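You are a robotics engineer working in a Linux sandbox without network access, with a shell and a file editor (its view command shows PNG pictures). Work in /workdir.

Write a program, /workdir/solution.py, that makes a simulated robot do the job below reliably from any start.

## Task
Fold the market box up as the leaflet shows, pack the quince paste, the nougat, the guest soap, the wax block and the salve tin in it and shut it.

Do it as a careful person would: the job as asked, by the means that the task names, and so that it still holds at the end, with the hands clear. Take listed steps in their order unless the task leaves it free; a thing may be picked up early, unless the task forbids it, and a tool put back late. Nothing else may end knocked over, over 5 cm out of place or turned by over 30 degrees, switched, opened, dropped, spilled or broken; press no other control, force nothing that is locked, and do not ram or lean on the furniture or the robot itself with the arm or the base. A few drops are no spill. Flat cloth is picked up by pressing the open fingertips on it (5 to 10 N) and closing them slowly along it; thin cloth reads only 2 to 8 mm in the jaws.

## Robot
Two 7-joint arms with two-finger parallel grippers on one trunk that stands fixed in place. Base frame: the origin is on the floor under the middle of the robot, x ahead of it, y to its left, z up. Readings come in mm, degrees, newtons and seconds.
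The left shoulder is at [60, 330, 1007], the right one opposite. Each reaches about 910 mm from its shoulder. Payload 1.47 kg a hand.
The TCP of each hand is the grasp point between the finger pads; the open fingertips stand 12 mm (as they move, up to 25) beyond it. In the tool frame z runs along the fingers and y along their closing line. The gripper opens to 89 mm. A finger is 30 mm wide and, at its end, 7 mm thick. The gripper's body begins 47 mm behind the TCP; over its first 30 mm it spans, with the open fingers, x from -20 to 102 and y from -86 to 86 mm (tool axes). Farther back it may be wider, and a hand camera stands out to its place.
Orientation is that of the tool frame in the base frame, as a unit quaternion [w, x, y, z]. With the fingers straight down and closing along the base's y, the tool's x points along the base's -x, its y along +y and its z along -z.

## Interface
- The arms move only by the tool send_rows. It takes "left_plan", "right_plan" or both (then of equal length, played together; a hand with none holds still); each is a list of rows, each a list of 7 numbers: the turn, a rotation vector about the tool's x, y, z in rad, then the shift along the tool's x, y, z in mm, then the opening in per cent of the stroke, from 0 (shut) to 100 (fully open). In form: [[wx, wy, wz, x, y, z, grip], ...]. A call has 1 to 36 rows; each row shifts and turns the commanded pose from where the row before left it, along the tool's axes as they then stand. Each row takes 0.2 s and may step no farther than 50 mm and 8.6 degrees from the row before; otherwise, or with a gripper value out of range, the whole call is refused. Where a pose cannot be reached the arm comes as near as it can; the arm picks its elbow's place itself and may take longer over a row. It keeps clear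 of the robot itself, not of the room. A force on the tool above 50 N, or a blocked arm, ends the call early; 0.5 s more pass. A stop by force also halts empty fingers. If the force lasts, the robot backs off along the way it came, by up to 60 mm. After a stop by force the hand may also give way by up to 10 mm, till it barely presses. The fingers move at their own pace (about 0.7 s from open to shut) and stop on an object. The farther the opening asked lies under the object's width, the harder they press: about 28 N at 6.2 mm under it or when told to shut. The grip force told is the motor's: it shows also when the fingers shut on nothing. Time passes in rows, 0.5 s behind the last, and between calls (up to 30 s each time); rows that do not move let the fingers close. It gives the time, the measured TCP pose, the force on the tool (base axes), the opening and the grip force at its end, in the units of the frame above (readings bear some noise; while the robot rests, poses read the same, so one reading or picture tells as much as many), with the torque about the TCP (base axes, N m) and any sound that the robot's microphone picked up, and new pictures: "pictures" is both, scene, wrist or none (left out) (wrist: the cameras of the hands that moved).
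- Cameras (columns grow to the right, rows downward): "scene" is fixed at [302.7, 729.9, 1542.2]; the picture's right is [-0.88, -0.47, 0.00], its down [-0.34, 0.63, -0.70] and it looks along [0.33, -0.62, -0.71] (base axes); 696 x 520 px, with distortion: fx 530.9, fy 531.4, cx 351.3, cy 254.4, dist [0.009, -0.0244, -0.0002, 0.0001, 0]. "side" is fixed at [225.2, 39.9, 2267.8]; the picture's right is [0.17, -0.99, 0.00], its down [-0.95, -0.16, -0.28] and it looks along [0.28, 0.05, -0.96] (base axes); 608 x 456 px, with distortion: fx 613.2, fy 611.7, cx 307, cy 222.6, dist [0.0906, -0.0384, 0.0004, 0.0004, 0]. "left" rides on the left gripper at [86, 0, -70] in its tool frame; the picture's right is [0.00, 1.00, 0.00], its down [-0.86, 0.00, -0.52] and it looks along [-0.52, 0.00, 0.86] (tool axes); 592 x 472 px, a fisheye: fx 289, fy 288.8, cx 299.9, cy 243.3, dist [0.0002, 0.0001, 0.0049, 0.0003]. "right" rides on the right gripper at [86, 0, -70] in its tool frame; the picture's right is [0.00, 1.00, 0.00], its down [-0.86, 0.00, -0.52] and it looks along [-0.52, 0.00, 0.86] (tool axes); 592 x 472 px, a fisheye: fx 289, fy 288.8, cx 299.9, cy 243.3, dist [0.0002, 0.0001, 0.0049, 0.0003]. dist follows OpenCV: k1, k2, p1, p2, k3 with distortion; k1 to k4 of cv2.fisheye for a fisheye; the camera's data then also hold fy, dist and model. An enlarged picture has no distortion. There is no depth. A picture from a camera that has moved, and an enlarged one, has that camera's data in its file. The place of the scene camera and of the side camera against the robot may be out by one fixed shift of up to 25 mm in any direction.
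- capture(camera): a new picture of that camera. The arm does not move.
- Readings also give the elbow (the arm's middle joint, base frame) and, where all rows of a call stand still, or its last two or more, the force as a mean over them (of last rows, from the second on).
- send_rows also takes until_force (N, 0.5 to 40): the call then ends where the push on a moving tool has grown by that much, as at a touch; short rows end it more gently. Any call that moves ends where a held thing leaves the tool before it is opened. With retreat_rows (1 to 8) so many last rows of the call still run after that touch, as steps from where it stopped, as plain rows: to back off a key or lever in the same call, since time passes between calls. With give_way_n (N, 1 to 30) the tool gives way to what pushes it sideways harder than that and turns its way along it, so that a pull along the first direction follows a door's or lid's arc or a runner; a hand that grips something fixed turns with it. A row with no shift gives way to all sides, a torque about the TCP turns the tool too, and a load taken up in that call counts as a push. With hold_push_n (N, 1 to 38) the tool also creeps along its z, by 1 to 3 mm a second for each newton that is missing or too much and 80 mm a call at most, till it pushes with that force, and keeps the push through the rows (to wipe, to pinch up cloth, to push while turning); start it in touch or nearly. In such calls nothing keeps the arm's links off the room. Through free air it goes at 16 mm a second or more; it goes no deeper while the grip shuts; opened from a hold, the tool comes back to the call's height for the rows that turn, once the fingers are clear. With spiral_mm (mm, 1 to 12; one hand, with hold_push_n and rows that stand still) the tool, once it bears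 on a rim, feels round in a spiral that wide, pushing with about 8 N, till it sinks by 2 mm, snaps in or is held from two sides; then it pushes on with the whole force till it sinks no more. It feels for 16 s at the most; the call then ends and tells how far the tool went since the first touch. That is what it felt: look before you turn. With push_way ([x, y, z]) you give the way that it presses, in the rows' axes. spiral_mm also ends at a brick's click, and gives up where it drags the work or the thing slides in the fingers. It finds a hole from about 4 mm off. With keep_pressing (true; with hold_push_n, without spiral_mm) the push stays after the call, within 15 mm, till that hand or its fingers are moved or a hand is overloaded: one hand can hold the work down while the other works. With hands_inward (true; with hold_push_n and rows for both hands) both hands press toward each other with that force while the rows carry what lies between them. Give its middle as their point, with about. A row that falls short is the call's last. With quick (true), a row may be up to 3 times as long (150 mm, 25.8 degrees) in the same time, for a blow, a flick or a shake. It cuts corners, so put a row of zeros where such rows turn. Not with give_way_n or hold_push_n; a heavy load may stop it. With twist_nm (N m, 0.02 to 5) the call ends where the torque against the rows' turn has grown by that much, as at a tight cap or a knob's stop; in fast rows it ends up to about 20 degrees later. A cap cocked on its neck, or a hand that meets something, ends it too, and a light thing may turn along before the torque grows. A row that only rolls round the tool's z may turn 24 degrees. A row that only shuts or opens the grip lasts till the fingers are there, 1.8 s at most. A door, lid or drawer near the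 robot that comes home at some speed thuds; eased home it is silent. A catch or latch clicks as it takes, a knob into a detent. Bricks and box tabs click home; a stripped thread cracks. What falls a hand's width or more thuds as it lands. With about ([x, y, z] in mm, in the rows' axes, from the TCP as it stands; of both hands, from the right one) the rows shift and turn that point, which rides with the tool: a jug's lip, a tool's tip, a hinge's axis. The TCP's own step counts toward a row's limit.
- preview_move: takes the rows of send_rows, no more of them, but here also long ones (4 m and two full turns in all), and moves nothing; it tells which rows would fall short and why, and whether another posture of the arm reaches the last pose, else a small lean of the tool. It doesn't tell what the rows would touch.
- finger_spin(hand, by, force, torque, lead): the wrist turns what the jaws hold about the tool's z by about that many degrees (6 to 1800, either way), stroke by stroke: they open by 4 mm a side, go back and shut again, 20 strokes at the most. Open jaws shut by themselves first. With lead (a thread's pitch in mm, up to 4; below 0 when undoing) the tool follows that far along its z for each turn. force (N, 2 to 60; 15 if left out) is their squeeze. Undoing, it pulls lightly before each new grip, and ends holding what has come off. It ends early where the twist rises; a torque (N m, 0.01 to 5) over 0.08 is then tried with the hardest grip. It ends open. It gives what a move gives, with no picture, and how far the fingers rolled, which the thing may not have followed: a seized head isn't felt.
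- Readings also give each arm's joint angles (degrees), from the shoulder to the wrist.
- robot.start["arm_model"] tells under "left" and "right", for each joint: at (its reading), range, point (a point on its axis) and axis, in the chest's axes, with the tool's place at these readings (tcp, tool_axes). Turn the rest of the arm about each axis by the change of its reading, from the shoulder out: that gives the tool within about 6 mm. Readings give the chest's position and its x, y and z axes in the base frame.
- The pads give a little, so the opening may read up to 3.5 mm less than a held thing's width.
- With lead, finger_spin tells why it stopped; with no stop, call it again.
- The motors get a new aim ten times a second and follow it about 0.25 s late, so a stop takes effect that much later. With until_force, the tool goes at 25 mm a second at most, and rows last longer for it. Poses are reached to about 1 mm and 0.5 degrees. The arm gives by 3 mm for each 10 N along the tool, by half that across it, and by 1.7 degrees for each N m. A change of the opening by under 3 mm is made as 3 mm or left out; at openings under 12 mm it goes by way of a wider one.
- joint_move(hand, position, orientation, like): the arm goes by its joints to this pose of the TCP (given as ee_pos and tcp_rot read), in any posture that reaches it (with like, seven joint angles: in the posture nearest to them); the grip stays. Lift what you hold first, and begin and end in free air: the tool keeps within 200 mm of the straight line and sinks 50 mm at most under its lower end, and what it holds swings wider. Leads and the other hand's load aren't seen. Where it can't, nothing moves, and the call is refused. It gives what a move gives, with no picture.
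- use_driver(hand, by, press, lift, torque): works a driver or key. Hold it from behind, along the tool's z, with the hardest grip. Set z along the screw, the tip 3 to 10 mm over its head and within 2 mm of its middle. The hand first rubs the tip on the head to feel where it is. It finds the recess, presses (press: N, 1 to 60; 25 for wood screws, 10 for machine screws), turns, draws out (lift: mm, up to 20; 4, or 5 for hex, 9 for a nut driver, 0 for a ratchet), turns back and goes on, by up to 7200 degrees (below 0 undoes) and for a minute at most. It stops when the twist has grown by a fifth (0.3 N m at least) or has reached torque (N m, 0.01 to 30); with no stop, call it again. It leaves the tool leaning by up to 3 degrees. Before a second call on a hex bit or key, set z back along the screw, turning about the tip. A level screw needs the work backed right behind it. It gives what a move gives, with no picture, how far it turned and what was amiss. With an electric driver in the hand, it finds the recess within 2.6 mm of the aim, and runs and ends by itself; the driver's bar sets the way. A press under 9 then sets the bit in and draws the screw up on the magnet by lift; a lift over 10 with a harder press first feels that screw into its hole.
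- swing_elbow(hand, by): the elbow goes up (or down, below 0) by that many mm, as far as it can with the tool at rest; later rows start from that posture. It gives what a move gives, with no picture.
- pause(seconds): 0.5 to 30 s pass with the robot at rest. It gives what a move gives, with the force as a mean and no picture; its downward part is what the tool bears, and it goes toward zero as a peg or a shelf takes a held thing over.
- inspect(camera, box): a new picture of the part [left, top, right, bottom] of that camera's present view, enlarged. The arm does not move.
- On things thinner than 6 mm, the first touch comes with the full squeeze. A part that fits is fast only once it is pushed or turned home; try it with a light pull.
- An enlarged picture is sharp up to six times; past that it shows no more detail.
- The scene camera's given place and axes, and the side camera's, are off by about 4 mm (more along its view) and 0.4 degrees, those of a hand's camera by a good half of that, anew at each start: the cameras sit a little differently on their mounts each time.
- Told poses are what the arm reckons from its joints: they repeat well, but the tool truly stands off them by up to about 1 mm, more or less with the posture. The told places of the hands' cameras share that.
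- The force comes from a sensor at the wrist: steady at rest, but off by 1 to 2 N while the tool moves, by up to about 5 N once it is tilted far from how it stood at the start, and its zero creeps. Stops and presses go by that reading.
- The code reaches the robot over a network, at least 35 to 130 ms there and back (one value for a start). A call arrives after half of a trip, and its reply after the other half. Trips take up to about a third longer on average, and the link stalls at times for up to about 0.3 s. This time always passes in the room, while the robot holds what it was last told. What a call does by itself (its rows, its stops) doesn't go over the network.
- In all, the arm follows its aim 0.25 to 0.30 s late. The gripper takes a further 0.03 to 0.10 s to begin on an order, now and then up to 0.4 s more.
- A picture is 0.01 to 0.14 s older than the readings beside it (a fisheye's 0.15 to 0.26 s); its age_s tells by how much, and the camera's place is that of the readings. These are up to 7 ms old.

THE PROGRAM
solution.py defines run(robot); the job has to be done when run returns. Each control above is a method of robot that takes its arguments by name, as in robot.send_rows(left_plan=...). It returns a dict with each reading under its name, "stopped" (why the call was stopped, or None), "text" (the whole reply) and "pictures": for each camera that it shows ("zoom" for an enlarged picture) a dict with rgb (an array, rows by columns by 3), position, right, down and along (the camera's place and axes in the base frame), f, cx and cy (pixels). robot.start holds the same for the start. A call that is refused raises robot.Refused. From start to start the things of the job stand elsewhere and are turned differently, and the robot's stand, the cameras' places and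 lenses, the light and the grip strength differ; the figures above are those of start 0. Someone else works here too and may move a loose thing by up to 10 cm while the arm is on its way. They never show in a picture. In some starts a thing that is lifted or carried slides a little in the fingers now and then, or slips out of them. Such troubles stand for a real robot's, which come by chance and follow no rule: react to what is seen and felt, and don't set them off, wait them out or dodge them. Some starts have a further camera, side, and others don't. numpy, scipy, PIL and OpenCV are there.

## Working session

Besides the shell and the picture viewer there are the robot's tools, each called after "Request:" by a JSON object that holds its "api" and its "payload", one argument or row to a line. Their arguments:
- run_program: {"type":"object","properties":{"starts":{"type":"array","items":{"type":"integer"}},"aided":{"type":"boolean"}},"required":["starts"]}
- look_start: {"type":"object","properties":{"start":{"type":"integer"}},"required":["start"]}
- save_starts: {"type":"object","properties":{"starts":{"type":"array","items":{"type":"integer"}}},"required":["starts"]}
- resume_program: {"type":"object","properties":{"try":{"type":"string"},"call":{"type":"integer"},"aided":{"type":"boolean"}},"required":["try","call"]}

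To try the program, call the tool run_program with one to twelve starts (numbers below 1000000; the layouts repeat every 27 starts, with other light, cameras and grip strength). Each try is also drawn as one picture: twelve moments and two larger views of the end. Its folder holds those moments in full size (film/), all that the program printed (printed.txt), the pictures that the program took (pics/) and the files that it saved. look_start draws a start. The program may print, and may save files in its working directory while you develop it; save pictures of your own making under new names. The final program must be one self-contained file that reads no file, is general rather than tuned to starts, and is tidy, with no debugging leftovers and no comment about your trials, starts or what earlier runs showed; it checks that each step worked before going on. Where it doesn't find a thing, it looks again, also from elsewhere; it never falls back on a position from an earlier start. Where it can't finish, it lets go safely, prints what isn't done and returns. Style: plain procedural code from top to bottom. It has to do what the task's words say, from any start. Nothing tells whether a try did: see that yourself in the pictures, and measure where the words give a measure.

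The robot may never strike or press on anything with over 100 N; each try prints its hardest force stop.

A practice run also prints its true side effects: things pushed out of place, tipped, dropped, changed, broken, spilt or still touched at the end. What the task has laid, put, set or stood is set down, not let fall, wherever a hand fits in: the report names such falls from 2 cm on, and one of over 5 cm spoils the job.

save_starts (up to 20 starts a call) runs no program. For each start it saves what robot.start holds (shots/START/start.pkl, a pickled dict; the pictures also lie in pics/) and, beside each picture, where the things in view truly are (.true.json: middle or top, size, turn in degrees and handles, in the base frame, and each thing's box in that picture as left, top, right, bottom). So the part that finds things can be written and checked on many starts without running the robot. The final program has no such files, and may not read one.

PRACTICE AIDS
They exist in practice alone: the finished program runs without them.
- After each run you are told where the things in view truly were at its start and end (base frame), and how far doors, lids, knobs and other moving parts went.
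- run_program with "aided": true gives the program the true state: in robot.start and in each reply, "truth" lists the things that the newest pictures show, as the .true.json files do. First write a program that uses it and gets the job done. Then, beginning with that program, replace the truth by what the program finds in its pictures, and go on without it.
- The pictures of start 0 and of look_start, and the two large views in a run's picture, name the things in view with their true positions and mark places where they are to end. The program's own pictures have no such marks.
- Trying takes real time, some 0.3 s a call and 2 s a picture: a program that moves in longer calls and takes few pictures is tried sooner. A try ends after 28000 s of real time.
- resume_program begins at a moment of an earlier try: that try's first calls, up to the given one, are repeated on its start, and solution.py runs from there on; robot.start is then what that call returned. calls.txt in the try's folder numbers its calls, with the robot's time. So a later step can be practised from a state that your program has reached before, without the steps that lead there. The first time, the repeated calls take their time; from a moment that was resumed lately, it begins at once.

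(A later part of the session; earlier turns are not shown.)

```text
truly, parts that move: market box inner wall turns from 90 (shut) to 0 (open) degrees: -0 at the start, -0 to 107.8 on the way, 94.5 at the end; market box wall top turns from 90 (shut) to 0 (open) degrees: -0 at the start, -0 to 99.9 on the way, 84.6 at the end; market box right front ear turns from 90 (shut) to 0 (open) degrees: -0 at the start, -5 to 170.6 on the way, 89.6 at the end; market box front wall turns from 90 (shut) to 0 (open) degrees: -0 at the start, -0.7 to 91 on the way, 89.5 at the end; market box right side turns from 90 (shut) to 0 (open) degrees: -0 at the start, -0 to 138.6 on the way, 89.2 at the end; market box left front ear turns from 90 (shut) to 0 (open) degrees: -0 at the start, -4.8 to 170.9 on the way, 89.6 at the end; market box right back ear turns from 90 (shut) to 0 (open) degrees: 0 at the start, -5 to 169.9 on the way, 89.5 at the end; market box right lid wing turns from 90 (shut) to 0 (open) degrees: 0 at the start, 0 to 172 on the way, 92.4 at the end
The box is folded, packed and shut.

start 242: the program ran to its end; ended at 558 s after 328 calls; force stops 0; side effects: none; picture: runs/089_start242/film.png
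truly, at the start (base frame, mm): market box middle [588.0, -37.0, 741.0], turned -31.0 degrees; quince paste middle [570.0, -400.0, 750.0], turned -169.0 degrees; market box inside top [588.0, -36.0, 742.0], turned -31.0 degrees; nougat middle [561.0, -321.0, 750.0], turned 38.0 degrees; guest soap middle [671.0, -306.0, 750.0], turned 59.0 degrees; wax block middle [595.0, 292.0, 750.0], turned -64.0 degrees; salve tin middle [498.0, 278.0, 750.0], turned -126.0 degrees; market box inner wall middle [510.0, -168.0, 741.0], turned to -0.0 degrees (shut 90.0, open 0.0); market box left back ear middle [541.0, 102.0, 741.0], turned to 0.0 degrees (shut 90.0, open 0.0); market box left side middle [492.0, 20.0, 741.0], turned to -0.0 degrees (shut 90.0, open 0.0); market box wall top middle [524.0, -144.0, 741.0], turned to -0.0 degrees (shut 90.0, open 0.0); market box left front ear middle [442.0, -64.0, 741.0], turned to -0.0 degrees (shut 90.0, open 0.0); market box left lid wing middle [598.0, 179.0, 741.0], turned to 0.0 degrees (shut 90.0, open 0.0); market box front wall middle [539.0, -120.0, 741.0], turned to -0.0 degrees (shut 90.0, open 0.0); market box back wall middle [637.0, 45.0, 741.0], turned to -0.0 degrees (shut 90.0, open 0.0); market box right front ear middle [634.0, -177.0, 741.0], turned to -0.0 degrees (shut 90.0, open 0.0)
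truly, at the end (base frame, mm): market box middle [531.0, -16.0, 741.0], turned 0.0 degrees; quince paste middle [570.0, -45.0, 752.0], turned -1.0 degrees; market box inside top [531.0, -14.0, 742.0], turned 0.0 degrees; nougat middle [493.0, -48.0, 752.0], turned -175.0 degrees; guest soap middle [532.0, 13.0, 752.0], turned -92.0 degrees; wax block middle [481.0, 9.0, 752.0], turned -61.0 degrees; salve tin middle [582.0, 5.0, 752.0], turned -117.0 degrees; market box wall top middle [530.0, -84.0, 792.0], turned to 84.3 degrees (shut 90.0, open 0.0); market box left front ear middle [473.0, -83.0, 766.0], turned to 89.6 degrees (shut 90.0, open 0.0); market box front wall middle [530.0, -87.0, 767.0], turned to 89.5 degrees (shut 90.0, open 0.0); market box lid flap middle [531.0, -77.0, 772.0], turned to 89.2 degrees (shut 90.0, open 0.0); market box inner wall middle [531.0, -81.0, 767.0], turned to 94.9 degrees (shut 90.0, open 0.0); market box right front ear middle [588.0, -84.0, 767.0], turned to 89.6 degrees (shut 90.0, open 0.0); market box back wall middle [531.0, 55.0, 767.0], turned to 88.9 degrees (shut 90.0, open 0.0); market box left lid wing middle [450.0, -13.0, 773.0], turned to 92.4 degrees (shut 90.0, open 0.0); market box left side middle [445.0, -15.0, 767.0], turned to 89.9 degrees (shut 90.0, open 0.0)
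truly, parts that move: market box inner wall turns from 90 (shut) to 0 (open) degrees: -0 at the start, -0 to 107.9 on the way, 94.9 at the end; market box left back ear turns from 90 (shut) to 0 (open) degrees: 0 at the start, -2.8 to 169.5 on the way, 89.5 at the end; market box left side turns from 90 (shut) to 0 (open) degrees: -0 at the start, -0 to 137.4 on the way, 89.9 at the end; market box wall top turns from 90 (shut) to 0 (open) degrees: -0 at the start, -0 to 100 on the way, 84.3 at the end; market box left front ear turns from 90 (shut) to 0 (open) degrees: -0 at the start, -2.8 to 168.2 on the way, 89.6 at the end; market box left lid wing turns from 90 (shut) to 0 (open) degrees: 0 at the start, -0.1 to 172 on the way, 92.4 at the end; market box front wall turns from 90 (shut) to 0 (open) degrees: -0 at the start, -1.2 to 90.8 on the way, 89.5 at the end; market box back wall turns from 90 (shut) to 0 (open) degrees: -0 at the start, -1.8 to 90.5 on the way, 88.9 at the end
The box is folded, packed and shut.

start 249: the program ran to its end; ended at 572 s after 331 calls; force stops 0; side effects: none; picture: runs/089_start249/film.png
truly, at the start (base frame, mm): market box middle [656.0, 75.0, 741.0], turned 27.0 degrees; quince paste middle [580.0, -202.0, 750.0], turned -120.0 degrees; market box inside top [656.0, 76.0, 742.0], turned 27.0 degrees; nougat middle [747.0, -216.0, 750.0], turned -113.0 degrees; guest soap middle [660.0, -256.0, 750.0], turned -81.0 degrees; wax block middle [583.0, 445.0, 750.0], turned -109.0 degrees; salve tin middle [841.0, 452.0, 750.0], turned -138.0 degrees; market box lid flap middle [531.0, 319.0, 741.0], turned to 0.0 degrees (shut 90.0, open 0.0); market box left lid wing middle [479.0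, 199.0, 741.0], turned to 0.0 degrees (shut 90.0, open 0.0); market box lid middle [571.0, 242.0, 741.0], turned to 0.0 degrees (shut 90.0, open 0.0); market box left back ear middle [514.0, 109.0, 741.0], turned to 0.0 degrees (shut 90.0, open 0.0); market box right lid wing middle [660.0, 291.0, 741.0], turned to 0.0 degrees (shut 90.0, open 0.0); market box back wall middle [613.0, 160.0, 741.0], turned to -0.0 degrees (shut 90.0, open 0.0); market box right back ear middle [712.0, 211.0, 741.0], turned to 0.0 degrees (shut 90.0, open 0.0); market box left side middle [557.0, 24.0, 741.0], turned to -0.0 degrees (shut 90.0, open 0.0); market box right side middle [756.0, 126.0, 741.0], turned to -0.0 degrees (shut 90.0, open 0.0)
truly, at the end (base frame, mm): market box middle [575.0, -18.0, 741.0], turned 0.0 degrees; quince paste middle [615.0, -46.0, 752.0], turned 0.0 degrees; market box inside top [575.0, -16.0, 742.0], turned 0.0 degrees; nougat middle [538.0, -48.0, 752.0], turned 1.0 degrees; guest soap middle [577.0, 13.0, 752.0], turned 90.0 degrees; wax block middle [521.0, 10.0, 752.0], turned -121.0 degrees; salve tin middle [626.0, 7.0, 752.0], turned -178.0 degrees; market box left front ear middle [518.0, -85.0, 767.0], turned to 89.6 degrees (shut 90.0, open 0.0); market box wall top middle [575.0, -86.0, 792.0], turned to 84.0 degrees (shut 90.0, open 0.0); market box front wall middle [575.0, -89.0, 767.0], turned to 89.5 degrees (shut 90.0, open 0.0); market box inner wall middle [575.0, -82.0, 767.0], turned to 95.1 degrees (shut 90.0, open 0.0); market box lid flap middle [575.0, -78.0, 769.0], turned to 86.5 degrees (shut 90.0, open 0.0); market box left back ear middle [517.0, 51.0, 766.0], turned to 89.5 degrees (shut 90.0, open 0.0); market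 box back wall middle [576.0, 54.0, 767.0], turned to 87.6 degrees (shut 90.0, open 0.0); market box right front ear middle [632.0, -86.0, 767.0], turned to 89.6 degrees (shut 90.0, open 0.0); market box left side middle [489.0, -17.0, 767.0], turned to 89.8 degrees (shut 90.0, open 0.0)
truly, parts that move: market box lid flap turns from 90 (shut) to 0 (open) degrees: 0 at the start, 0 to 106 on the way, 86.5 at the end; market box left lid wing turns from 90 (shut) to 0 (open) degrees: 0 at the start, -0.1 to 172 on the way, 92.4 at the end; market box lid turns from 90 (shut) to 0 (open) degrees: 0 at the start, -0.9 to 93.3 on the way, 93.3 at the end; market box left back ear turns from 90 (shut) to 0 (open) degrees: 0 at the start, -4.4 to 171.4 on the way, 89.5 at the end; market box right lid wing turns from 90 (shut) to 0 (open) degrees: 0 at the start, 0 to 172 on the way, 92.2 at the end; market box back wall turns from 90 (shut) to 0 (open) degrees: -0 at the start, -1.7 to 90.5 on the way, 87.6 at the end; market box right back ear turns from 90 (shut) to 0 (open) degrees: 0 at the start, -2.8 to 169.4 on the way, 89.6 at the end; market box left side turns from 90 (shut) to 0 (open) degrees: -0 at the start, -0 to 138.4 on the way, 89.8 at the end
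The box is folded, packed and shut.

start 290: the program ran to its end; ended at 544 s after 320 calls; force stops 0; side effects: none; picture: runs/089_start290/film.png
truly, at the start (base frame, mm): market box middle [619.0, -78.0, 741.0], turned 4.0 degrees; quince paste middle [655.0, -290.0, 750.0], turned -158.0 degrees; market box inside top [619.0, -76.0, 742.0], turned 4.0 degrees; nougat middle [726.0, -388.0, 750.0], turned 97.0 degrees; guest soap middle [780.0, -294.0, 750.0], turned -112.0 degrees; wax block middle [674.0, 285.0, 750.0], turned 173.0 degrees; salve tin middle [833.0, 276.0, 750.0], turned 157.0 degrees; market box left lid wing middle [504.0, 105.0, 741.0], turned to 0.0 degrees (shut 90.0, open 0.0); market box left back ear middle [501.0, 9.0, 741.0], turned to 0.0 degrees (shut 90.0, open 0.0); market box lid middle [605.0, 109.0, 741.0], turned to 0.0 degrees (shut 90.0, open 0.0); market box lid flap middle [599.0, 196.0, 741.0], turned to 0.0 degrees (shut 90.0, open 0.0); market box back wall middle [612.0, 18.0, 741.0], turned to -0.0 degrees (shut 90.0, open 0.0); market box inner wall middle [630.0, -229.0, 741.0], turned to -0.0 degrees (shut 90.0, open 0.0); market box wall top middle [628.0, -202.0, 741.0], turned to -0.0 degrees (shut 90.0, open 0.0); market box left side middle [508.0, -86.0, 741.0], turned to -0.0 degrees (shut 90.0, open 0.0); market box front wall middle [626.0, -174.0, 741.0], turned to -0.0 degrees (shut 90.0, open 0.0)
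truly, at the end (base frame, mm): market box middle [627.0, -18.0, 741.0], turned 0.0 degrees; quince paste middle [669.0, -46.0, 752.0], turned 0.0 degrees; market box inside top [627.0, -16.0, 742.0], turned 0.0 degrees; nougat middle [589.0, -51.0, 752.0], turned 0.0 degrees; guest soap middle [626.0, 12.0, 752.0], turned 90.0 degrees; wax block middle [578.0, 7.0, 752.0], turned 179.0 degrees; salve tin middle [681.0, 8.0, 752.0], turned 151.0 degrees; market box left front ear middle [571.0, -86.0, 766.0], turned to 89.6 degrees (shut 90.0, open 0.0); market box wall top middle [628.0, -86.0, 792.0], turned to 83.9 degrees (shut 90.0, open 0.0); market box front wall middle [628.0, -88.0, 767.0], turned to 89.5 degrees (shut 90.0, open 0.0); market box left back ear middle [568.0, 50.0, 766.0], turned to 89.5 degrees (shut 90.0, open 0.0); market box inner wall middle [628.0, -82.0, 767.0], turned to 95.2 degrees (shut 90.0, open 0.0); market box lid flap middle [628.0, -78.0, 772.0], turned to 87.7 degrees (shut 90.0, open 0.0); market box left side middle [541.0, -18.0, 767.0], turned to 90.1 degrees (shut 90.0, open 0.0); market box left lid wing middle [546.0, -15.0, 773.0], turned to 92.7 degrees (shut 90.0, open 0.0); market box back wall middle [627.0, 54.0, 767.0], turned to 87.6 degrees (shut 90.0, open 0.0)
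truly, parts that move: market box left lid wing turns from 90 (shut) to 0 (open) degrees: 0 at the start, 0 to 172 on the way, 92.7 at the end; market box left back ear turns from 90 (shut) to 0 (open) degrees: 0 at the start, -3.6 to 172 on the way, 89.5 at the end; market box lid turns from 90 (shut) to 0 (open) degrees: 0 at the start, -0.7 to 92 on the way, 92 at the end; market box lid flap turns from 90 (shut) to 0 (open) degrees: 0 at the start, 0 to 101.7 on the way, 87.7 at the end; market box back wall turns from 90 (shut) to 0 (open) degrees: -0 at the start, -1.8 to 90.5 on the way, 87.6 at the end; market box inner wall turns from 90 (shut) to 0 (open) degrees: -0 at the start, -0 to 107.8 on the way, 95.2 at the end; market box wall top turns from 90 (shut) to 0 (open) degrees: -0 at the start, -0.1 to 99.4 on the way, 83.9 at the end; market box left side turns from 90 (shut) to 0 (open) degrees: -0 at the start, -1.1 to 137.8 on the way, 90.1 at the end
The box is folded, packed and shut.
```

```bash
cd /workdir; cmp solution.py bak/solution_v7.py && echo same; for s in 233 240; do ls runs/089_start$s/pics/*.png | xargs -n1 basename | sed 's/.png//; s/_left/L/; s/_right/R/' | tail -22 | tr '\n' ' '; echo; ls runs/089_start$s/film | tr '\n' ' '; echo; done; tail -32 runs/089_start240/calls.txt | tr '\n' ';'
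```

```text
same
096L 103L 114R 121R 142R 148R 152L 153R 166R 176R 194L 195R 212L 213R 218L 219R 225L 226R 231L 232R 238L 239R 
00_0s.png 01_27s.png 02_59s.png 03_83s.png 04_102s.png 05_130s.png 06_162s.png 07_192s.png 08_226s.png 09_269s.png 10_338s.png 11_384s.png 
301L 307L 313L 315R 324R 328R 335R 340R 342R 344R 351R 357R 363L 364R 369L 370R 372L 373R 377L 378R 381L 382R 
00_0s.png 01_33s.png 02_63s.png 03_97s.png 04_136s.png 05_172s.png 06_203s.png 07_252s.png 08_316s.png 09_395s.png 10_488s.png 11_583s.png 
314 527.8 s send_rows;315 529.9 s send_rows;316 531.8 s send_rows;317 532.2 s capture;318 534.7 s send_rows;319 536.3 s send_rows;320 537.7 s send_rows;321 538.9 s send_rows;322 540.1 s send_rows;323 540.5 s capture;324 540.5 s capture;325 542.8 s send_rows;326 543.5 s send_rows;327 546.4 s send_rows;328 546.7 s capture;329 546.8 s capture;330 552.5 s send_rows;331 552.9 s capture;332 552.9 s capture;333 558.6 s send_rows;334 560.2 s send_rows;335 562.0 s send_rows;336 562.4 s capture;337 562.4 s capture;338 568.1 s send_rows;339 569.3 s pause;340 569.7 s capture;341 569.7 s capture;342 575.9 s send_rows;343 578.3 s send_rows;344 580.5 s send_rows;345 582.9 s send_rows;
```

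View /workdir/runs/089_start240/film.png

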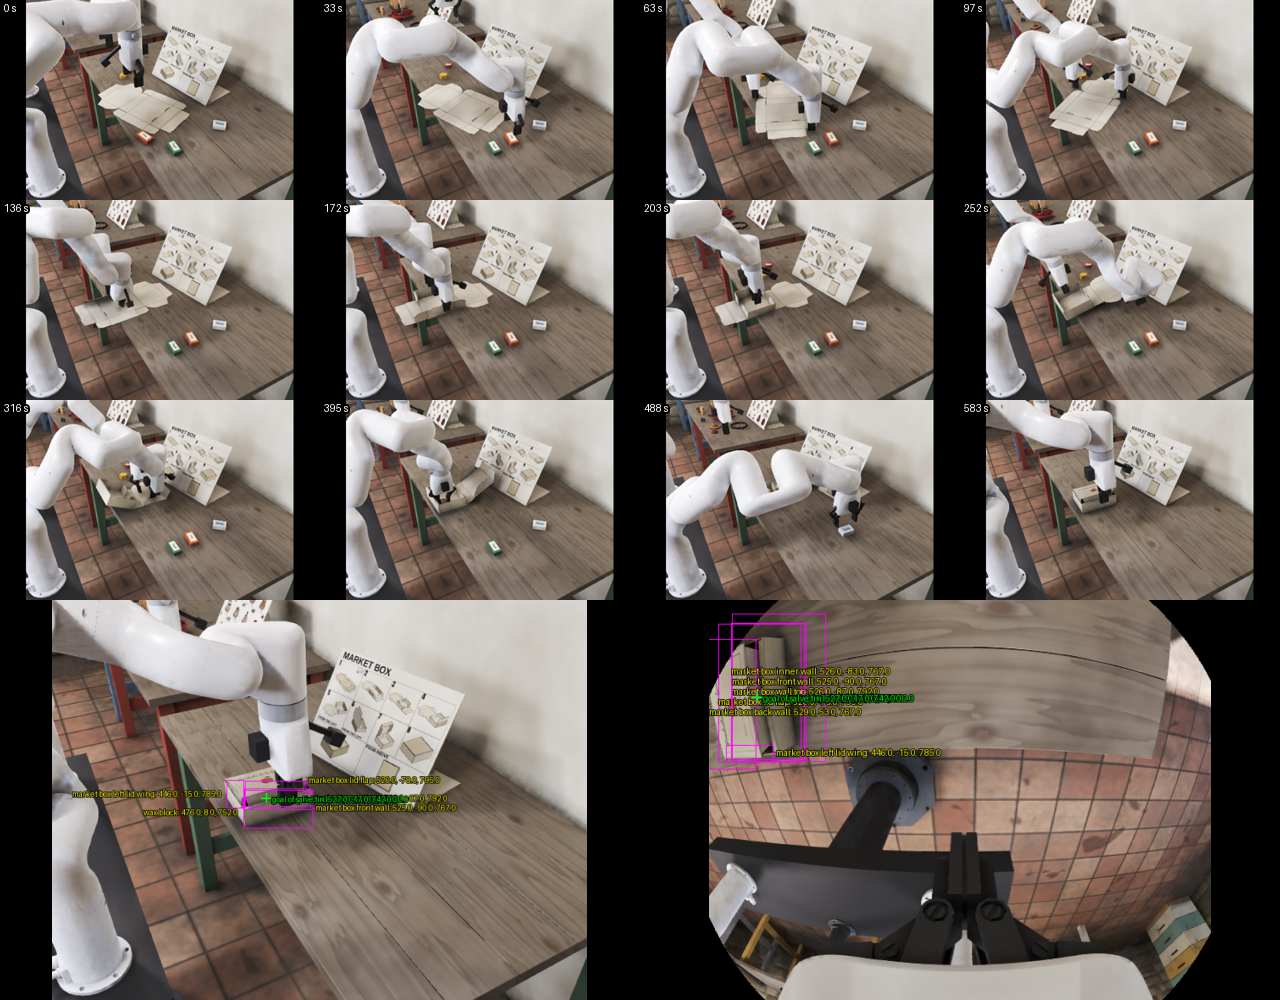

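```bash
cd /workdir; ls; cmp solution.py bak/solution_v7.py && echo same; wc -l src/*.py solution.py
```

```text
bak
dev
pics
runs
shots
solution.py
src
start0
tools
view
same
   195 src/a_base.py
   429 src/b_see.py
   280 src/c_move.py
   563 src/d_goods.py
   461 src/e_fold.py
  1928 solution.py
  3856 total
```

```bash
cd /workdir; cat src/e_fold.py
```

```text
# ---------------------------------------------------------------- folding the tray

def hand_on(side):
    return HANDS[side > 0]


def overhang(x=0):
    """The box frame's y at which the table ends, for the box frame's x."""
    p = W((x, 0, 0))
    return edge_x(p[1]) - p[0]


def ready(side):
    """The way to where a hand waits, over its side of the box."""
    return [raised(hand_on(side), 100), tip((side * 160, 0, 150), down(90))]


def hold_base(side):
    hand = hand_on(side)
    R = lean(90 - 90 * side, 15) @ down(90 - 90 * side)
    fly(**{hand: [raised(hand, 90), tip((25 * side, 25, 80), R)], other(hand): ready(-side)})
    unwind(other(hand))
    go(**{hand: tip((25 * side, 25, tip_drop(R) + 4.8), R)})
    press_down(hand, 20)


def side_up(side):
    """Get under a side wall where it overhangs, and bend it well over so that it stays up."""
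    hand, out = hand_on(side), 90 - 90 * side
    hold_base(-side)
    entry = min(-52, overhang(side * 135) - 19)

    def R(a):
        return lean(out, np.interp(a, [60, 150], [35, 5])) @ down(np.interp(a, [40, 110], [180 - out, 90]))

    def under(x, z):
        return tip(vec(side * x, entry, z) - R(0)[:, 0] * 14, R(0))

    def arc(a):
        along, normal = vec(side * cosd(a), 0, sind(a)), vec(side * sind(a), 0, -cosd(a))
        return touch(vec(side * 86.3, np.interp(a, [50, 110], [entry, 5]), 1) + 36 * along + normal, normal, R(a))

    fly(**{hand: under(175, 80)})
    go(**{hand: [under(150, -14), under(128, -14), under(126, -2), under(121, 10)]
          + [arc(a) for a in (*range(40, 144, 12), 144)]}, step=30, rest=1)
    go(**{hand: [arc(a) for a in (124, 104, 110)] + [tip((side * 115, 0, 80), R(150))]}, onward=True)
    return bent(look(hand), hand + ' side', 70, 15)


def pinch_wall(hand, p, R, thickness, lean_out=0):
    """Grip a wall from above; its top may lean out along the box's x."""
    go(**{hand: [tip(np.add(p, (lean_out, 0, z)), R, 45) for z in (55, 15)] + [tip(p, R, 32)]}, step=25)
    go(**{hand: tip(p, R)}, rest=2)
    if abs(gap_of(hand) - thickness) > 1.5:
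        raise Stuck('a wall of the box is not in the grip')


def hold_side(side):
    """Hold a side wall upright."""
    hand = hand_on(side)
    if not holds(hand):
        fly(**{hand: [raised(hand, 72), tip((side * 92, 25, 75), down(90), 45)]})
        pinch_wall(hand, (side * 86.3, 25, 14), down(90), 2.3, side * 6)
    S['angles'][hand + ' side'] = 90


def ear_in(side, end):
    """Sweep an ear round with one finger and pinch it against its side wall."""
    hand, R = hand_on(side), down(90)

    def sweep(x, y, z=11):
        return finger((side * x, end * y, z), (-side, 0, 0), R, 62)

    def pinch(gap, z=14, y=36):
        return tip((side * (87.5 - gap / 2), end * y, z), R, gap)

    hold_side(-side)
    let_go(hand)
    fly(**{hand: sweep(128, 104, 75)})
    go(**{hand: [sweep(128, 104, 25), sweep(109, 106, 24), sweep(100, 108), sweep(66, 100)]}, step=35)
    go(**{hand: [sweep(53, 80), sweep(50, 55)] + [pinch(gap) for gap in (36, 26, 18, 12)]}, rest=1, onward=True)
    go(**{hand: [pinch(26), pinch(26, y=-12), pinch(26, 70, -12)]})
    return bent(look(hand), hand + (' back ear' if end > 0 else ' front ear'), 88, 20)


def fold_sides():
    for side in (-1, 1):
        persist('a side wall does not stay up', side_up, side)


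def fold_ears():
    for side in (-1, 1):
        for end in (-1, 1):
            persist('an ear does not stay in', ear_in, side, end)


def flank_on(p, along, R, side, depth):
    """Where the fingertip is when the side of the shut fingers bears on a card's edge at p, depth from their end."""
    normal = unit(np.cross(R[:, 2], along))
    normal *= np.sign(normal @ side)
    d = R.T @ normal
    return p - normal - R @ (15.5 * np.tanh(4 * d[0]), 10 * np.tanh(2 * d[1]), -depth)


def scoop(a, aside=0):
    """The right fingers under the side edge of the front wall, which stands at the angle a."""
    late = np.interp(a, [45, 84], [0, 1])
    R = lean(-20 * late, 48 - 10 * late) @ down(70 * late)
    along = vec(0, -cosd(a), sind(a))
    p = vec(83 + aside, -70.7, .9) + np.interp(a, [10, 55, 80], [58, 85, 98]) * along
    return tip(flank_on(p, along, R, vec(0, sind(a), cosd(a)), 34), R)


def roll(b):
    """One finger pushes the inner wall over by the angle b while the other comes to back the front wall."""
    skew = np.interp(b, [0, 40, 60, 68, 75, 90, 145], [20, 2, 12, 15, 30, 55, 90])
    across_jaws, normal = vec(cosd(skew), -sind(skew), 0), vec(0, cosd(b), -sind(b))
    spare = np.interp(b, [0, 38, 60, 68, 75, 90, 100, 110, 140], [30, 20, -2, -1, 5, 4, -1, -2, 0])
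    r, rim = np.interp(b, [100, 150], [36, 46]), min(b, 90)
    p = vec(np.interp(b, [40, 70, 95, 145], [42, 34, 34, 52]),
            -70.7 + 5.7 * sind(rim) + r * sind(b), 51.3 + 5.7 * cosd(rim) + r * cosd(b))
    tilt = 20
    for _ in range(3):
        R = lean(-skew, tilt) @ down(90 - skew)
        d = R.T @ normal
        pusher = p - normal * (.9 + 11.5 * abs(d[0]) + 3.3 * abs(d[1]) + 4 * (np.hypot(d[0], d[2]) - d[2]))
        to_corner = vec(86.3, -71.3, 0) - pusher
        span = to_corner @ across_jaws + spare
        if b > 60:
            span -= max(0, to_corner @ (sind(skew), cosd(skew), 0) - 15.5) * cosd(skew) / sind(skew)
        tilt = np.clip(np.degrees(np.arctan2(pusher[2] - 34, span)), 0, 35)
    return finger(pusher, -across_jaws, R, np.clip(span / cosd(tilt) - 3.3, 8, 88))


def squeeze_front():
    """Squeeze the doubled front wall and draw its tabs down to their slots. Gives whether it had closed up."""
    def at(z, gap):
        return tip((48, -67.8, z), down(0), gap)

    go(right=at(15, 0), rest=2, onward=True)
    thickness = gap_of('right')
    go(right=at(7, 0), step=3, rest=1, onward=True)
    go(right=at(7, 13), rest=2, onward=True)
    go(right=[at(11, 30), at(11, 30), at(90, 30)], onward=True)
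    return 6 < thickness < 10.5


def front_over():
    """Raise the front wall, roll the inner wall over the ears and squeeze the two together."""
    hold_side(-1)
    fly(right=ready(1))
    unwind('right')
    fly(right=tip_at(W((150, -130, 70)), scoop(0)[1]))
    S['angles'].update(front=48, rim=45, inner=25)
    go(right=[scoop(-8, 55)] + [scoop(a) for a in (-8, 0, 15, 30)])
    go(right=[scoop(a) for a in (40, 50, 60, 68, 76, 84)], step=30, onward=True)
    go(right=roll(-6), step=15, onward=True)
    free = vec(*S['reply']['right_force'])
    for first, last in ((0, 37.5), (37.5, 60), (60, 82.5), (82.5, 105), (105, 120), (120, 150)):
        go(right=[roll(b) for b in np.arange(first + 7.5, last + 1, 7.5)], step=30, onward=True)
        if np.linalg.norm(S['reply']['right_force'] - free) > 14:
            go(right=here('right', (0, 0, 10), 80), rest=1)
            return False
    S['angles'].update(inner=58)
    R = down(0)
    go(right=[tip((48, -71.8 + gap / 2, z), R, gap) for gap, z in ((25, 9), (22, 9), (19, 10), (16, 11.5), (13, 13))],
       onward=True)
    if not squeeze_front():
        return False
    S['angles'].update({'front': 90, 'rim': 85, 'inner': 95, 'left side': 90, 'right side': 90},
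                       **{name: 90 for name in PANELS if 'ear' in name})
    return locate(look('right'))


def tabs_home():
    """Press on the front wall's rim till the inner wall's two tabs have clicked into their slots."""
    R = lean(-45, 12) @ down(0)
    hold_side(-1)
    for again in (False, True, True):
        if again:
            fly(right=tip((48, -66, 80), down(0), 34))
            go(right=tip((48, -66, 15), down(0), 34), step=25)
            squeeze_front()
        fly(right=tip((40, -68, 80), R))
        go(right=tip((30, -68, 62), R), rest=1)
        go(right=tip((30, -68, 44), R), step=4, until_force=15)
        go(right=tip((50, -75, 90), R))
        if S['clicks'] > 1:
            break
    return locate(look('right')) and S['clicks'] > 0


def lock_front():
    """One try at locking the front wall. If its tabs have not caught, it springs open and is looked for that way."""
    try:
        return (S['clicks'] > 0 or front_over()) and tabs_home()
    finally:
        if not S['clicks'] and S['angles'].get('inner', 0) > 80:
            S['angles'].update({'front': 48, 'rim': 50, 'inner': 58, 'right side': 73})


def fold_front():
    S['clicks'] = 0
    persist("the inner wall's tabs do not click home", lock_front)


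# ---------------------------------------------------------------- folding the lid

def lid_edge(a, aside=0):
    """The right fingers under the edge of the lid's wing, with the back wall at the angle a."""
    R, along = lean(0, 42) @ down(180), vec(0, cosd(a), sind(a))
    p = flank_on(vec(125 + aside, 70.7, .9) + 125 * along, along, R, vec(0, -sind(a), cosd(a)), 22)
    return tip(p + R[:, 2] * max(0, 2.5 + tip_drop(R) - p[2]) / R[2, 2], R)


def fork(a, bend, gap, x=54):
    """The right fingers round the flap from the side, with the back wall at the angle a."""
    along = vec(0, cosd(a + bend), sind(a + bend))
    return tip(vec(x, 70.7 + 183 * cosd(a), .9 + 183 * sind(a)) + 22 * along, frame((-1, 0, 0), along), gap)


TRAY_GRIP = vec(-86.3, 0, 24), down(-90)


def hold_tray():
    """Hold the tray by its left wall, with the right hand waiting beside the lid."""
    grip, R = TRAY_GRIP
    if not holds('left'):
        fly(left=tip(grip + (0, 0, 55), R, 45), right=[raised('right', 120), tip_at(W((180, 190, 70)), lid_edge(0)[1])])
        if not locate(look(*HANDS)):
            raise Stuck('the tray is not where it was folded')
        pinch_wall('left', grip, R, 2.3)


def slide_tray(x, y):
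    """Slide the held tray to a place, square to the table's edge."""
    set_box(x, y, square_yaw())
    go(left=tip(*TRAY_GRIP), step=15)


def back_up():
    """Tip the tray to get under the lid, and raise the lid with the back wall."""
    hold_tray()
    grip, R = TRAY_GRIP
    pivot = vec(0, max(-70.7, overhang()), 0)
    tipped = rot((1, 0, 0), np.degrees(44 / (195 - pivot[1])))
    go(left=tip(pivot + tipped @ (grip - pivot), tipped @ R), turn=4)
    go(right=[lid_edge(14, 40), lid_edge(14)], step=30)
    go(left=tip(grip - (0, 0, 1), R), turn=4)
    go(right=[lid_edge(a) for a in range(20, 98, 11)], step=30)
    go(right=[lid_edge(a) for a in (80, 65, 50, 35, 25)], step=35)
    go(right=here('right', (45, 0, 30)))
    views = from_above('right')
    return bent(views, 'back', 31, 10) and locate(views, 'back')


def fold_back():
    let_go('left')
    persist('the back wall does not stay up', back_up)


def flap_in():
    """Take the flap between the right fingers and twist it over."""
    hold_tray()
    x, y, _ = S['box']
    slide_tray(min(x, max(490, edge_x(y) - 32)), y)
    rest = S['angles']['back']
    fly(right=[tip_at(W((170, 190, 150)), lid_edge(0)[1]), fork(rest, 0, 50, 150)], short_ok=True)
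    go(right=[fork(rest, 0, 50), fork(34, 0, 20), fork(38, 0, 5)], rest=2)
    go(right=[fork(38, bend, 5) for bend in range(8, 100, 8)], short_ok=True)
    go(right=[fork(34, 70, 20), fork(rest, 50, 40), fork(rest, 50, 40, 150)])
    go(right=tip_at(W((170, 190, 150)), lid_edge(0)[1]))
    slide_tray(work_x(y), y)
    return bent(from_above('right'), 'flap', 45, 20)


def fold_flap():
    persist("the lid's flap does not stay in", flap_in)
    let_go('left')


def on_lid(a, side, deeper=0):
    """Two spread fingers, leaning to the given side, on the lid at the angle a."""
    R = lean(90 - 90 * side, 24) @ down(90 - 90 * side)
    return finger((side * 22, 70.7 + 145 * cosd(a), 2 + 145 * sind(a) + tip_drop(R) - deeper), (0, 1, 0), R, 54)


def tray_down(side):
    """The tray tips up while the lid is held flat: press it back onto the table."""
    hand, R = hand_on(side), lean(90 - 90 * side, 18) @ down(90 - 90 * side)
    way = [raised(hand, 110), tip((side * 15, 30, 110), R)]
    for a in (40, 30, 20, 10, 3):
        along, normal = vec(0, -cosd(a), sind(a)), vec(0, sind(a), cosd(a))
        way.append(touch(vec(side * 15, 70.7, .9) + 65 * along + normal, normal, R))
    go(**{hand: way})


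def lay_wing(side):
    """With a fingertip under a wing, the other hand presses the lid flat; the wing is then laid over onto it."""
    hand, helper, out = hand_on(side), hand_on(-side), 90 - 90 * side

    def R(a):
        return lean(out, np.interp(a, [60, 150], [40, 14])) @ down(np.interp(a, [50, 120], [180 - out, 90]))

    def arc(a):
        along, normal = vec(side * cosd(a), 0, sind(a)), vec(side * sind(a), 0, -cosd(a))
        return touch(vec(side * 82, 195, 1) + 33 * along + normal, normal, R(a))

    fly(**{hand: [raised(hand, 130), tip((side * 170, 195, 130), R(0)), tip((side * 160, 195, 45), R(0))],
           helper: [raised(helper, 130), on_lid(55, -side)]})
    go(**{hand: [tip((side * x, 195, z), R(0)) for x, z in ((152, 27), (136, 19), (120, 14.5), (108, 12.5))]})
    go(**{helper: [on_lid(a, -side) for a in (40, 33, 26, 20, 14, 9, 5, 2, 0)]}, step=20, rest=1)
    go(**{helper: on_lid(0, -side, 7)}, step=2, rest=1, onward=True)
    go(**{hand: [arc(50), arc(62), arc(74)]}, step=3)
    go(**{hand: [arc(a) for a in range(86, 171, 12)]}, step=30, onward=True)
    go(**{hand: here(hand, (0, 0, -20))}, step=4, until_force=15)
    go(**{hand: [arc(a) for a in (160, 140, 120, 100)] + [tip((side * 120, 195, 90), R(150))]})


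def wing_in(side):
    """One try at a wing. Even if it is broken off, the tray is set back on the table."""
    hand, helper = hand_on(side), hand_on(-side)
    try:
        lay_wing(side)
    except Stuck as trouble:
        print('A try was broken off: %s.' % trouble)
        go(**{hand: [here(hand, (side * 45, 0, z)) for z in (15, 70)]}, short_ok=True)
    go(**{helper: [raised(helper, 80), tip_at(W((-side * 170, 150, 140)), on_lid(0, -side)[1])]})
    tray_down(side)
    S['angles'].update({'back': 29, hand + ' wing': 92})
    return bent(overview(*HANDS), hand + ' wing', 92, 27)


def fold_wings():
    for side in (1, -1):
        persist('a wing of the lid does not stay in', wing_in, side)


# ---------------------------------------------------------------- moving and shutting the box

def carry_box(poses):
    """Slide the box by its front wall through the poses that still lie ahead of it."""
    R, p = down(0), vec(0, -67.8, 24.5)
    for _ in range(2):
        fly(right=[raised('right', 120), tip(p + (0, 0, 55), R, 45)], left=parked('left'))
        if locate(look('right')):
            break
        overview(*HANDS)
    pinch_wall('right', p, R, 8.1)
    corners = np.array([S['box'], *[q for q in poses[:-1] if q[2] > S['box'][2]], poses[-1]])
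    way = []
    for q in np.vstack(track(corners, 6)[:, 1:]):
        set_box(*q)
        way.append(tip(p, R))
    go(right=way, step=30, turn=6)
    go(right=tip(p, R, 30), rest=1)
    go(right=tip(p + (0, 0, 65), R, 30))
    if not locate(look('right')):
        overview(*HANDS)
    return np.abs((S['box'] - poses[-1]) * (1, 1, 2)).max() < 20


def set_for_packing():
    y = S['box'][1]
    persist('the box could not be slid back onto the table', carry_box, [(edge_x(y) + 85, y, -90)])


def behind(y, z, tilt):
    """The left fingertips at (y, z) behind the lid."""
    return finger((0, y, z), (0, -1, 1), lean(90, tilt) @ down(0), 0)


def on_top(a, back=90):
    """The left fingertips on the middle of the lid, which is open by the angle a."""
    normal, s = vec(0, sind(a), cosd(a)), 66 + a / 12
    p = vec(0, 70.7 + 50.4 * cosd(back) - s * cosd(a), .9 + 50.4 * sind(back) + s * sind(a))
    return touch(p + .9 * normal, normal, lean(90, np.interp(a, [20, 90], [44, 52])) @ down(0))


def flank(y, z, tilt):
    """The narrow side of the right fingers facing the box's front at (y, z)."""
    R = lean(-90, tilt) @ down(-90)
    return tip(vec(0, y, z) + R[:, 0] * 15.5, R, 40)


def lid_down():
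    """Push the back wall up and the lid over, while the right fingers steady the box and then steer the flap in."""
    fly(right=[raised('right', 90), flank(-95, 90, 35)], left=[raised('left', 190), behind(290, 190, 60)])
    go(right=[flank(-85, 40, 35), flank(-68, 40, 35)], left=[behind(270, 75, 60), behind(210, 62, 60)])
    go(left=[behind(73.7 + 160 * cosd(a), 160 * sind(a), np.interp(a, [30, 88], [60, 52])) for a in range(30, 89, 8)]
       + [on_top(90)])
    go(left=[on_top(a) for a in (80, 70, 60, 50)] + [on_top(40, 89), on_top(30, 87), on_top(22, 86)])
    go(right=[flank(-80, 38, 35), flank(-100, 38, 35), flank(-110, 75, 8)])
    S['angles'].update(back=90, lid=66)
    locate(look('right'), 'lid', 'flap')
    go(right=[flank(-88, 75, 8), flank(-82, 68, 8), flank(-70, 61, 6), flank(-58, 58, 4)], step=10)
    go(left=[on_top(a, 86) for a in (17, 12, 9)],
       right=[flank(-58, 57, 4), flank(-58, 56, 4), flank(-60, 56, 4)], step=5)
    go(right=[flank(-75, 58, 10), flank(-110, 80, 20)])
    go(left=[on_top(4, 87), on_top(1, 89), on_top(-1.5)], step=5)
    go(left=[here('left', (0, 5, 25)), here('left', (0, 60, 80))])
    S['angles'].update(back=89, flap=87)
    return bent(look(*HANDS), 'lid', 92, 7)


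def shut_lid():
    """One try at shutting the lid. A lid that has not caught springs back, and is looked for that way."""
    try:
        return lid_down()
    finally:
        S['angles'].update(back=46, lid=32, flap=50)


def shut_box():
    y = S['box'][1]
    poses = [(edge_x(y) + 75, y, -70), (edge_x(0) + 90, 0, -35), (edge_x(-20) + 115, -20, 0)]
    persist('the box could not be turned for shutting', carry_box, poses)
    persist('the lid does not stay shut', shut_lid)


# ---------------------------------------------------------------- the job

STEPS = [('finding the things', survey),
         ("bringing the blank to the table's edge", bring_blank),
         ('folding up the side walls', fold_sides),
         ('folding in the ears', fold_ears),
         ('folding and locking the front wall', fold_front),
         ('folding up the back wall', fold_back),
         ("folding the lid's flap", fold_flap),
         ("folding the lid's wings", fold_wings),
         ('setting the box back on the table', set_for_packing),
         ('packing the goods', pack_goods),
         ('shutting the box', shut_box)]


def withdraw():
    """Let go of everything and lift the hands clear."""
    for hand in HANDS:
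        try:
            put_down(hand)
            fly(**{hand: parked(hand)}, speed=1)
        except (Stuck, S['robot'].Refused) as trouble:
            print('The %s hand could not be lifted clear: %s' % (hand, trouble))


def run(robot):
    S.clear()
    S.update({'robot': robot, 'reply': dict(robot.start), 'aim': {}, 'angles': {}, 'table': 740., 'table doubt': 15,
              'gap': {hand: robot.start[hand + '_finger_gap'] for hand in HANDS},
              'mount': {hand: np.zeros(6) for hand in HANDS}, 'box': np.zeros(3), 'clicks': 0})
    for i, (_, step) in enumerate(STEPS):
        try:
            step()
        except Exception as trouble:
            print('Stopped: %s. Not done: %s.' % (trouble, ', '.join(what for what, _ in STEPS[i:])))
            break
    else:
        print('The box is folded, packed and shut.')
    withdraw()
```

```bash
cd /workdir; ls runs/089_start240; sed -n 300,345p runs/089_start240/calls.txt | cut -c1-220; ls runs/089_start240/pics | tail -50; cat runs/089_start240/printed.txt
```

```text
calls.txt
film
film.png
pics
printed.txt
solution.py
300 504.9 s send_rows
301 505.3 s capture
302 508.7 s send_rows
303 509.0 s capture
304 510.9 s send_rows
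305 511.2 s capture
306 512.9 s send_rows
307 514.1 s send_rows
308 518.4 s send_rows
309 519.8 s send_rows
310 521.0 s send_rows
311 521.3 s capture
312 523.8 s send_rows
313 525.4 s send_rows
314 527.8 s send_rows
315 529.9 s send_rows
316 531.8 s send_rows
317 532.2 s capture
318 534.7 s send_rows
319 536.3 s send_rows
320 537.7 s send_rows
321 538.9 s send_rows
322 540.1 s send_rows
323 540.5 s capture
324 540.5 s capture
325 542.8 s send_rows
326 543.5 s send_rows
327 546.4 s send_rows
328 546.7 s capture
329 546.8 s capture
330 552.5 s send_rows
331 552.9 s capture
332 552.9 s capture
333 558.6 s send_rows
334 560.2 s send_rows
335 562.0 s send_rows
336 562.4 s capture
337 562.4 s capture
338 568.1 s send_rows
339 569.3 s pause
340 569.7 s capture
341 569.7 s capture
342 575.9 s send_rows
343 578.3 s send_rows
344 580.5 s send_rows
345 582.9 s send_rows
286_left.json
286_left.png
292_left.json
292_left.png
298_left.json
298_left.png
301_left.json
301_left.png
307_left.json
307_left.png
313_left.json
313_left.png
315_right.json
315_right.png
324_right.json
324_right.png
328_right.json
328_right.png
335_right.json
335_right.png
340_right.json
340_right.png
342_right.json
342_right.png
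344_right.json
344_right.png
351_right.json
351_right.png
357_right.json
357_right.png
363_left.json
363_left.png
364_right.json
364_right.png
369_left.json
369_left.png
370_right.json
370_right.png
372_left.json
372_left.png
373_right.json
373_right.png
377_left.json
377_left.png
378_right.json
378_right.png
381_left.json
381_left.png
382_right.json
382_right.png
A try was broken off: the box is not to be seen.
A try was broken off: the box is not to be seen.
Stopped: the lid does not stay shut. Not done: shutting the box.
```

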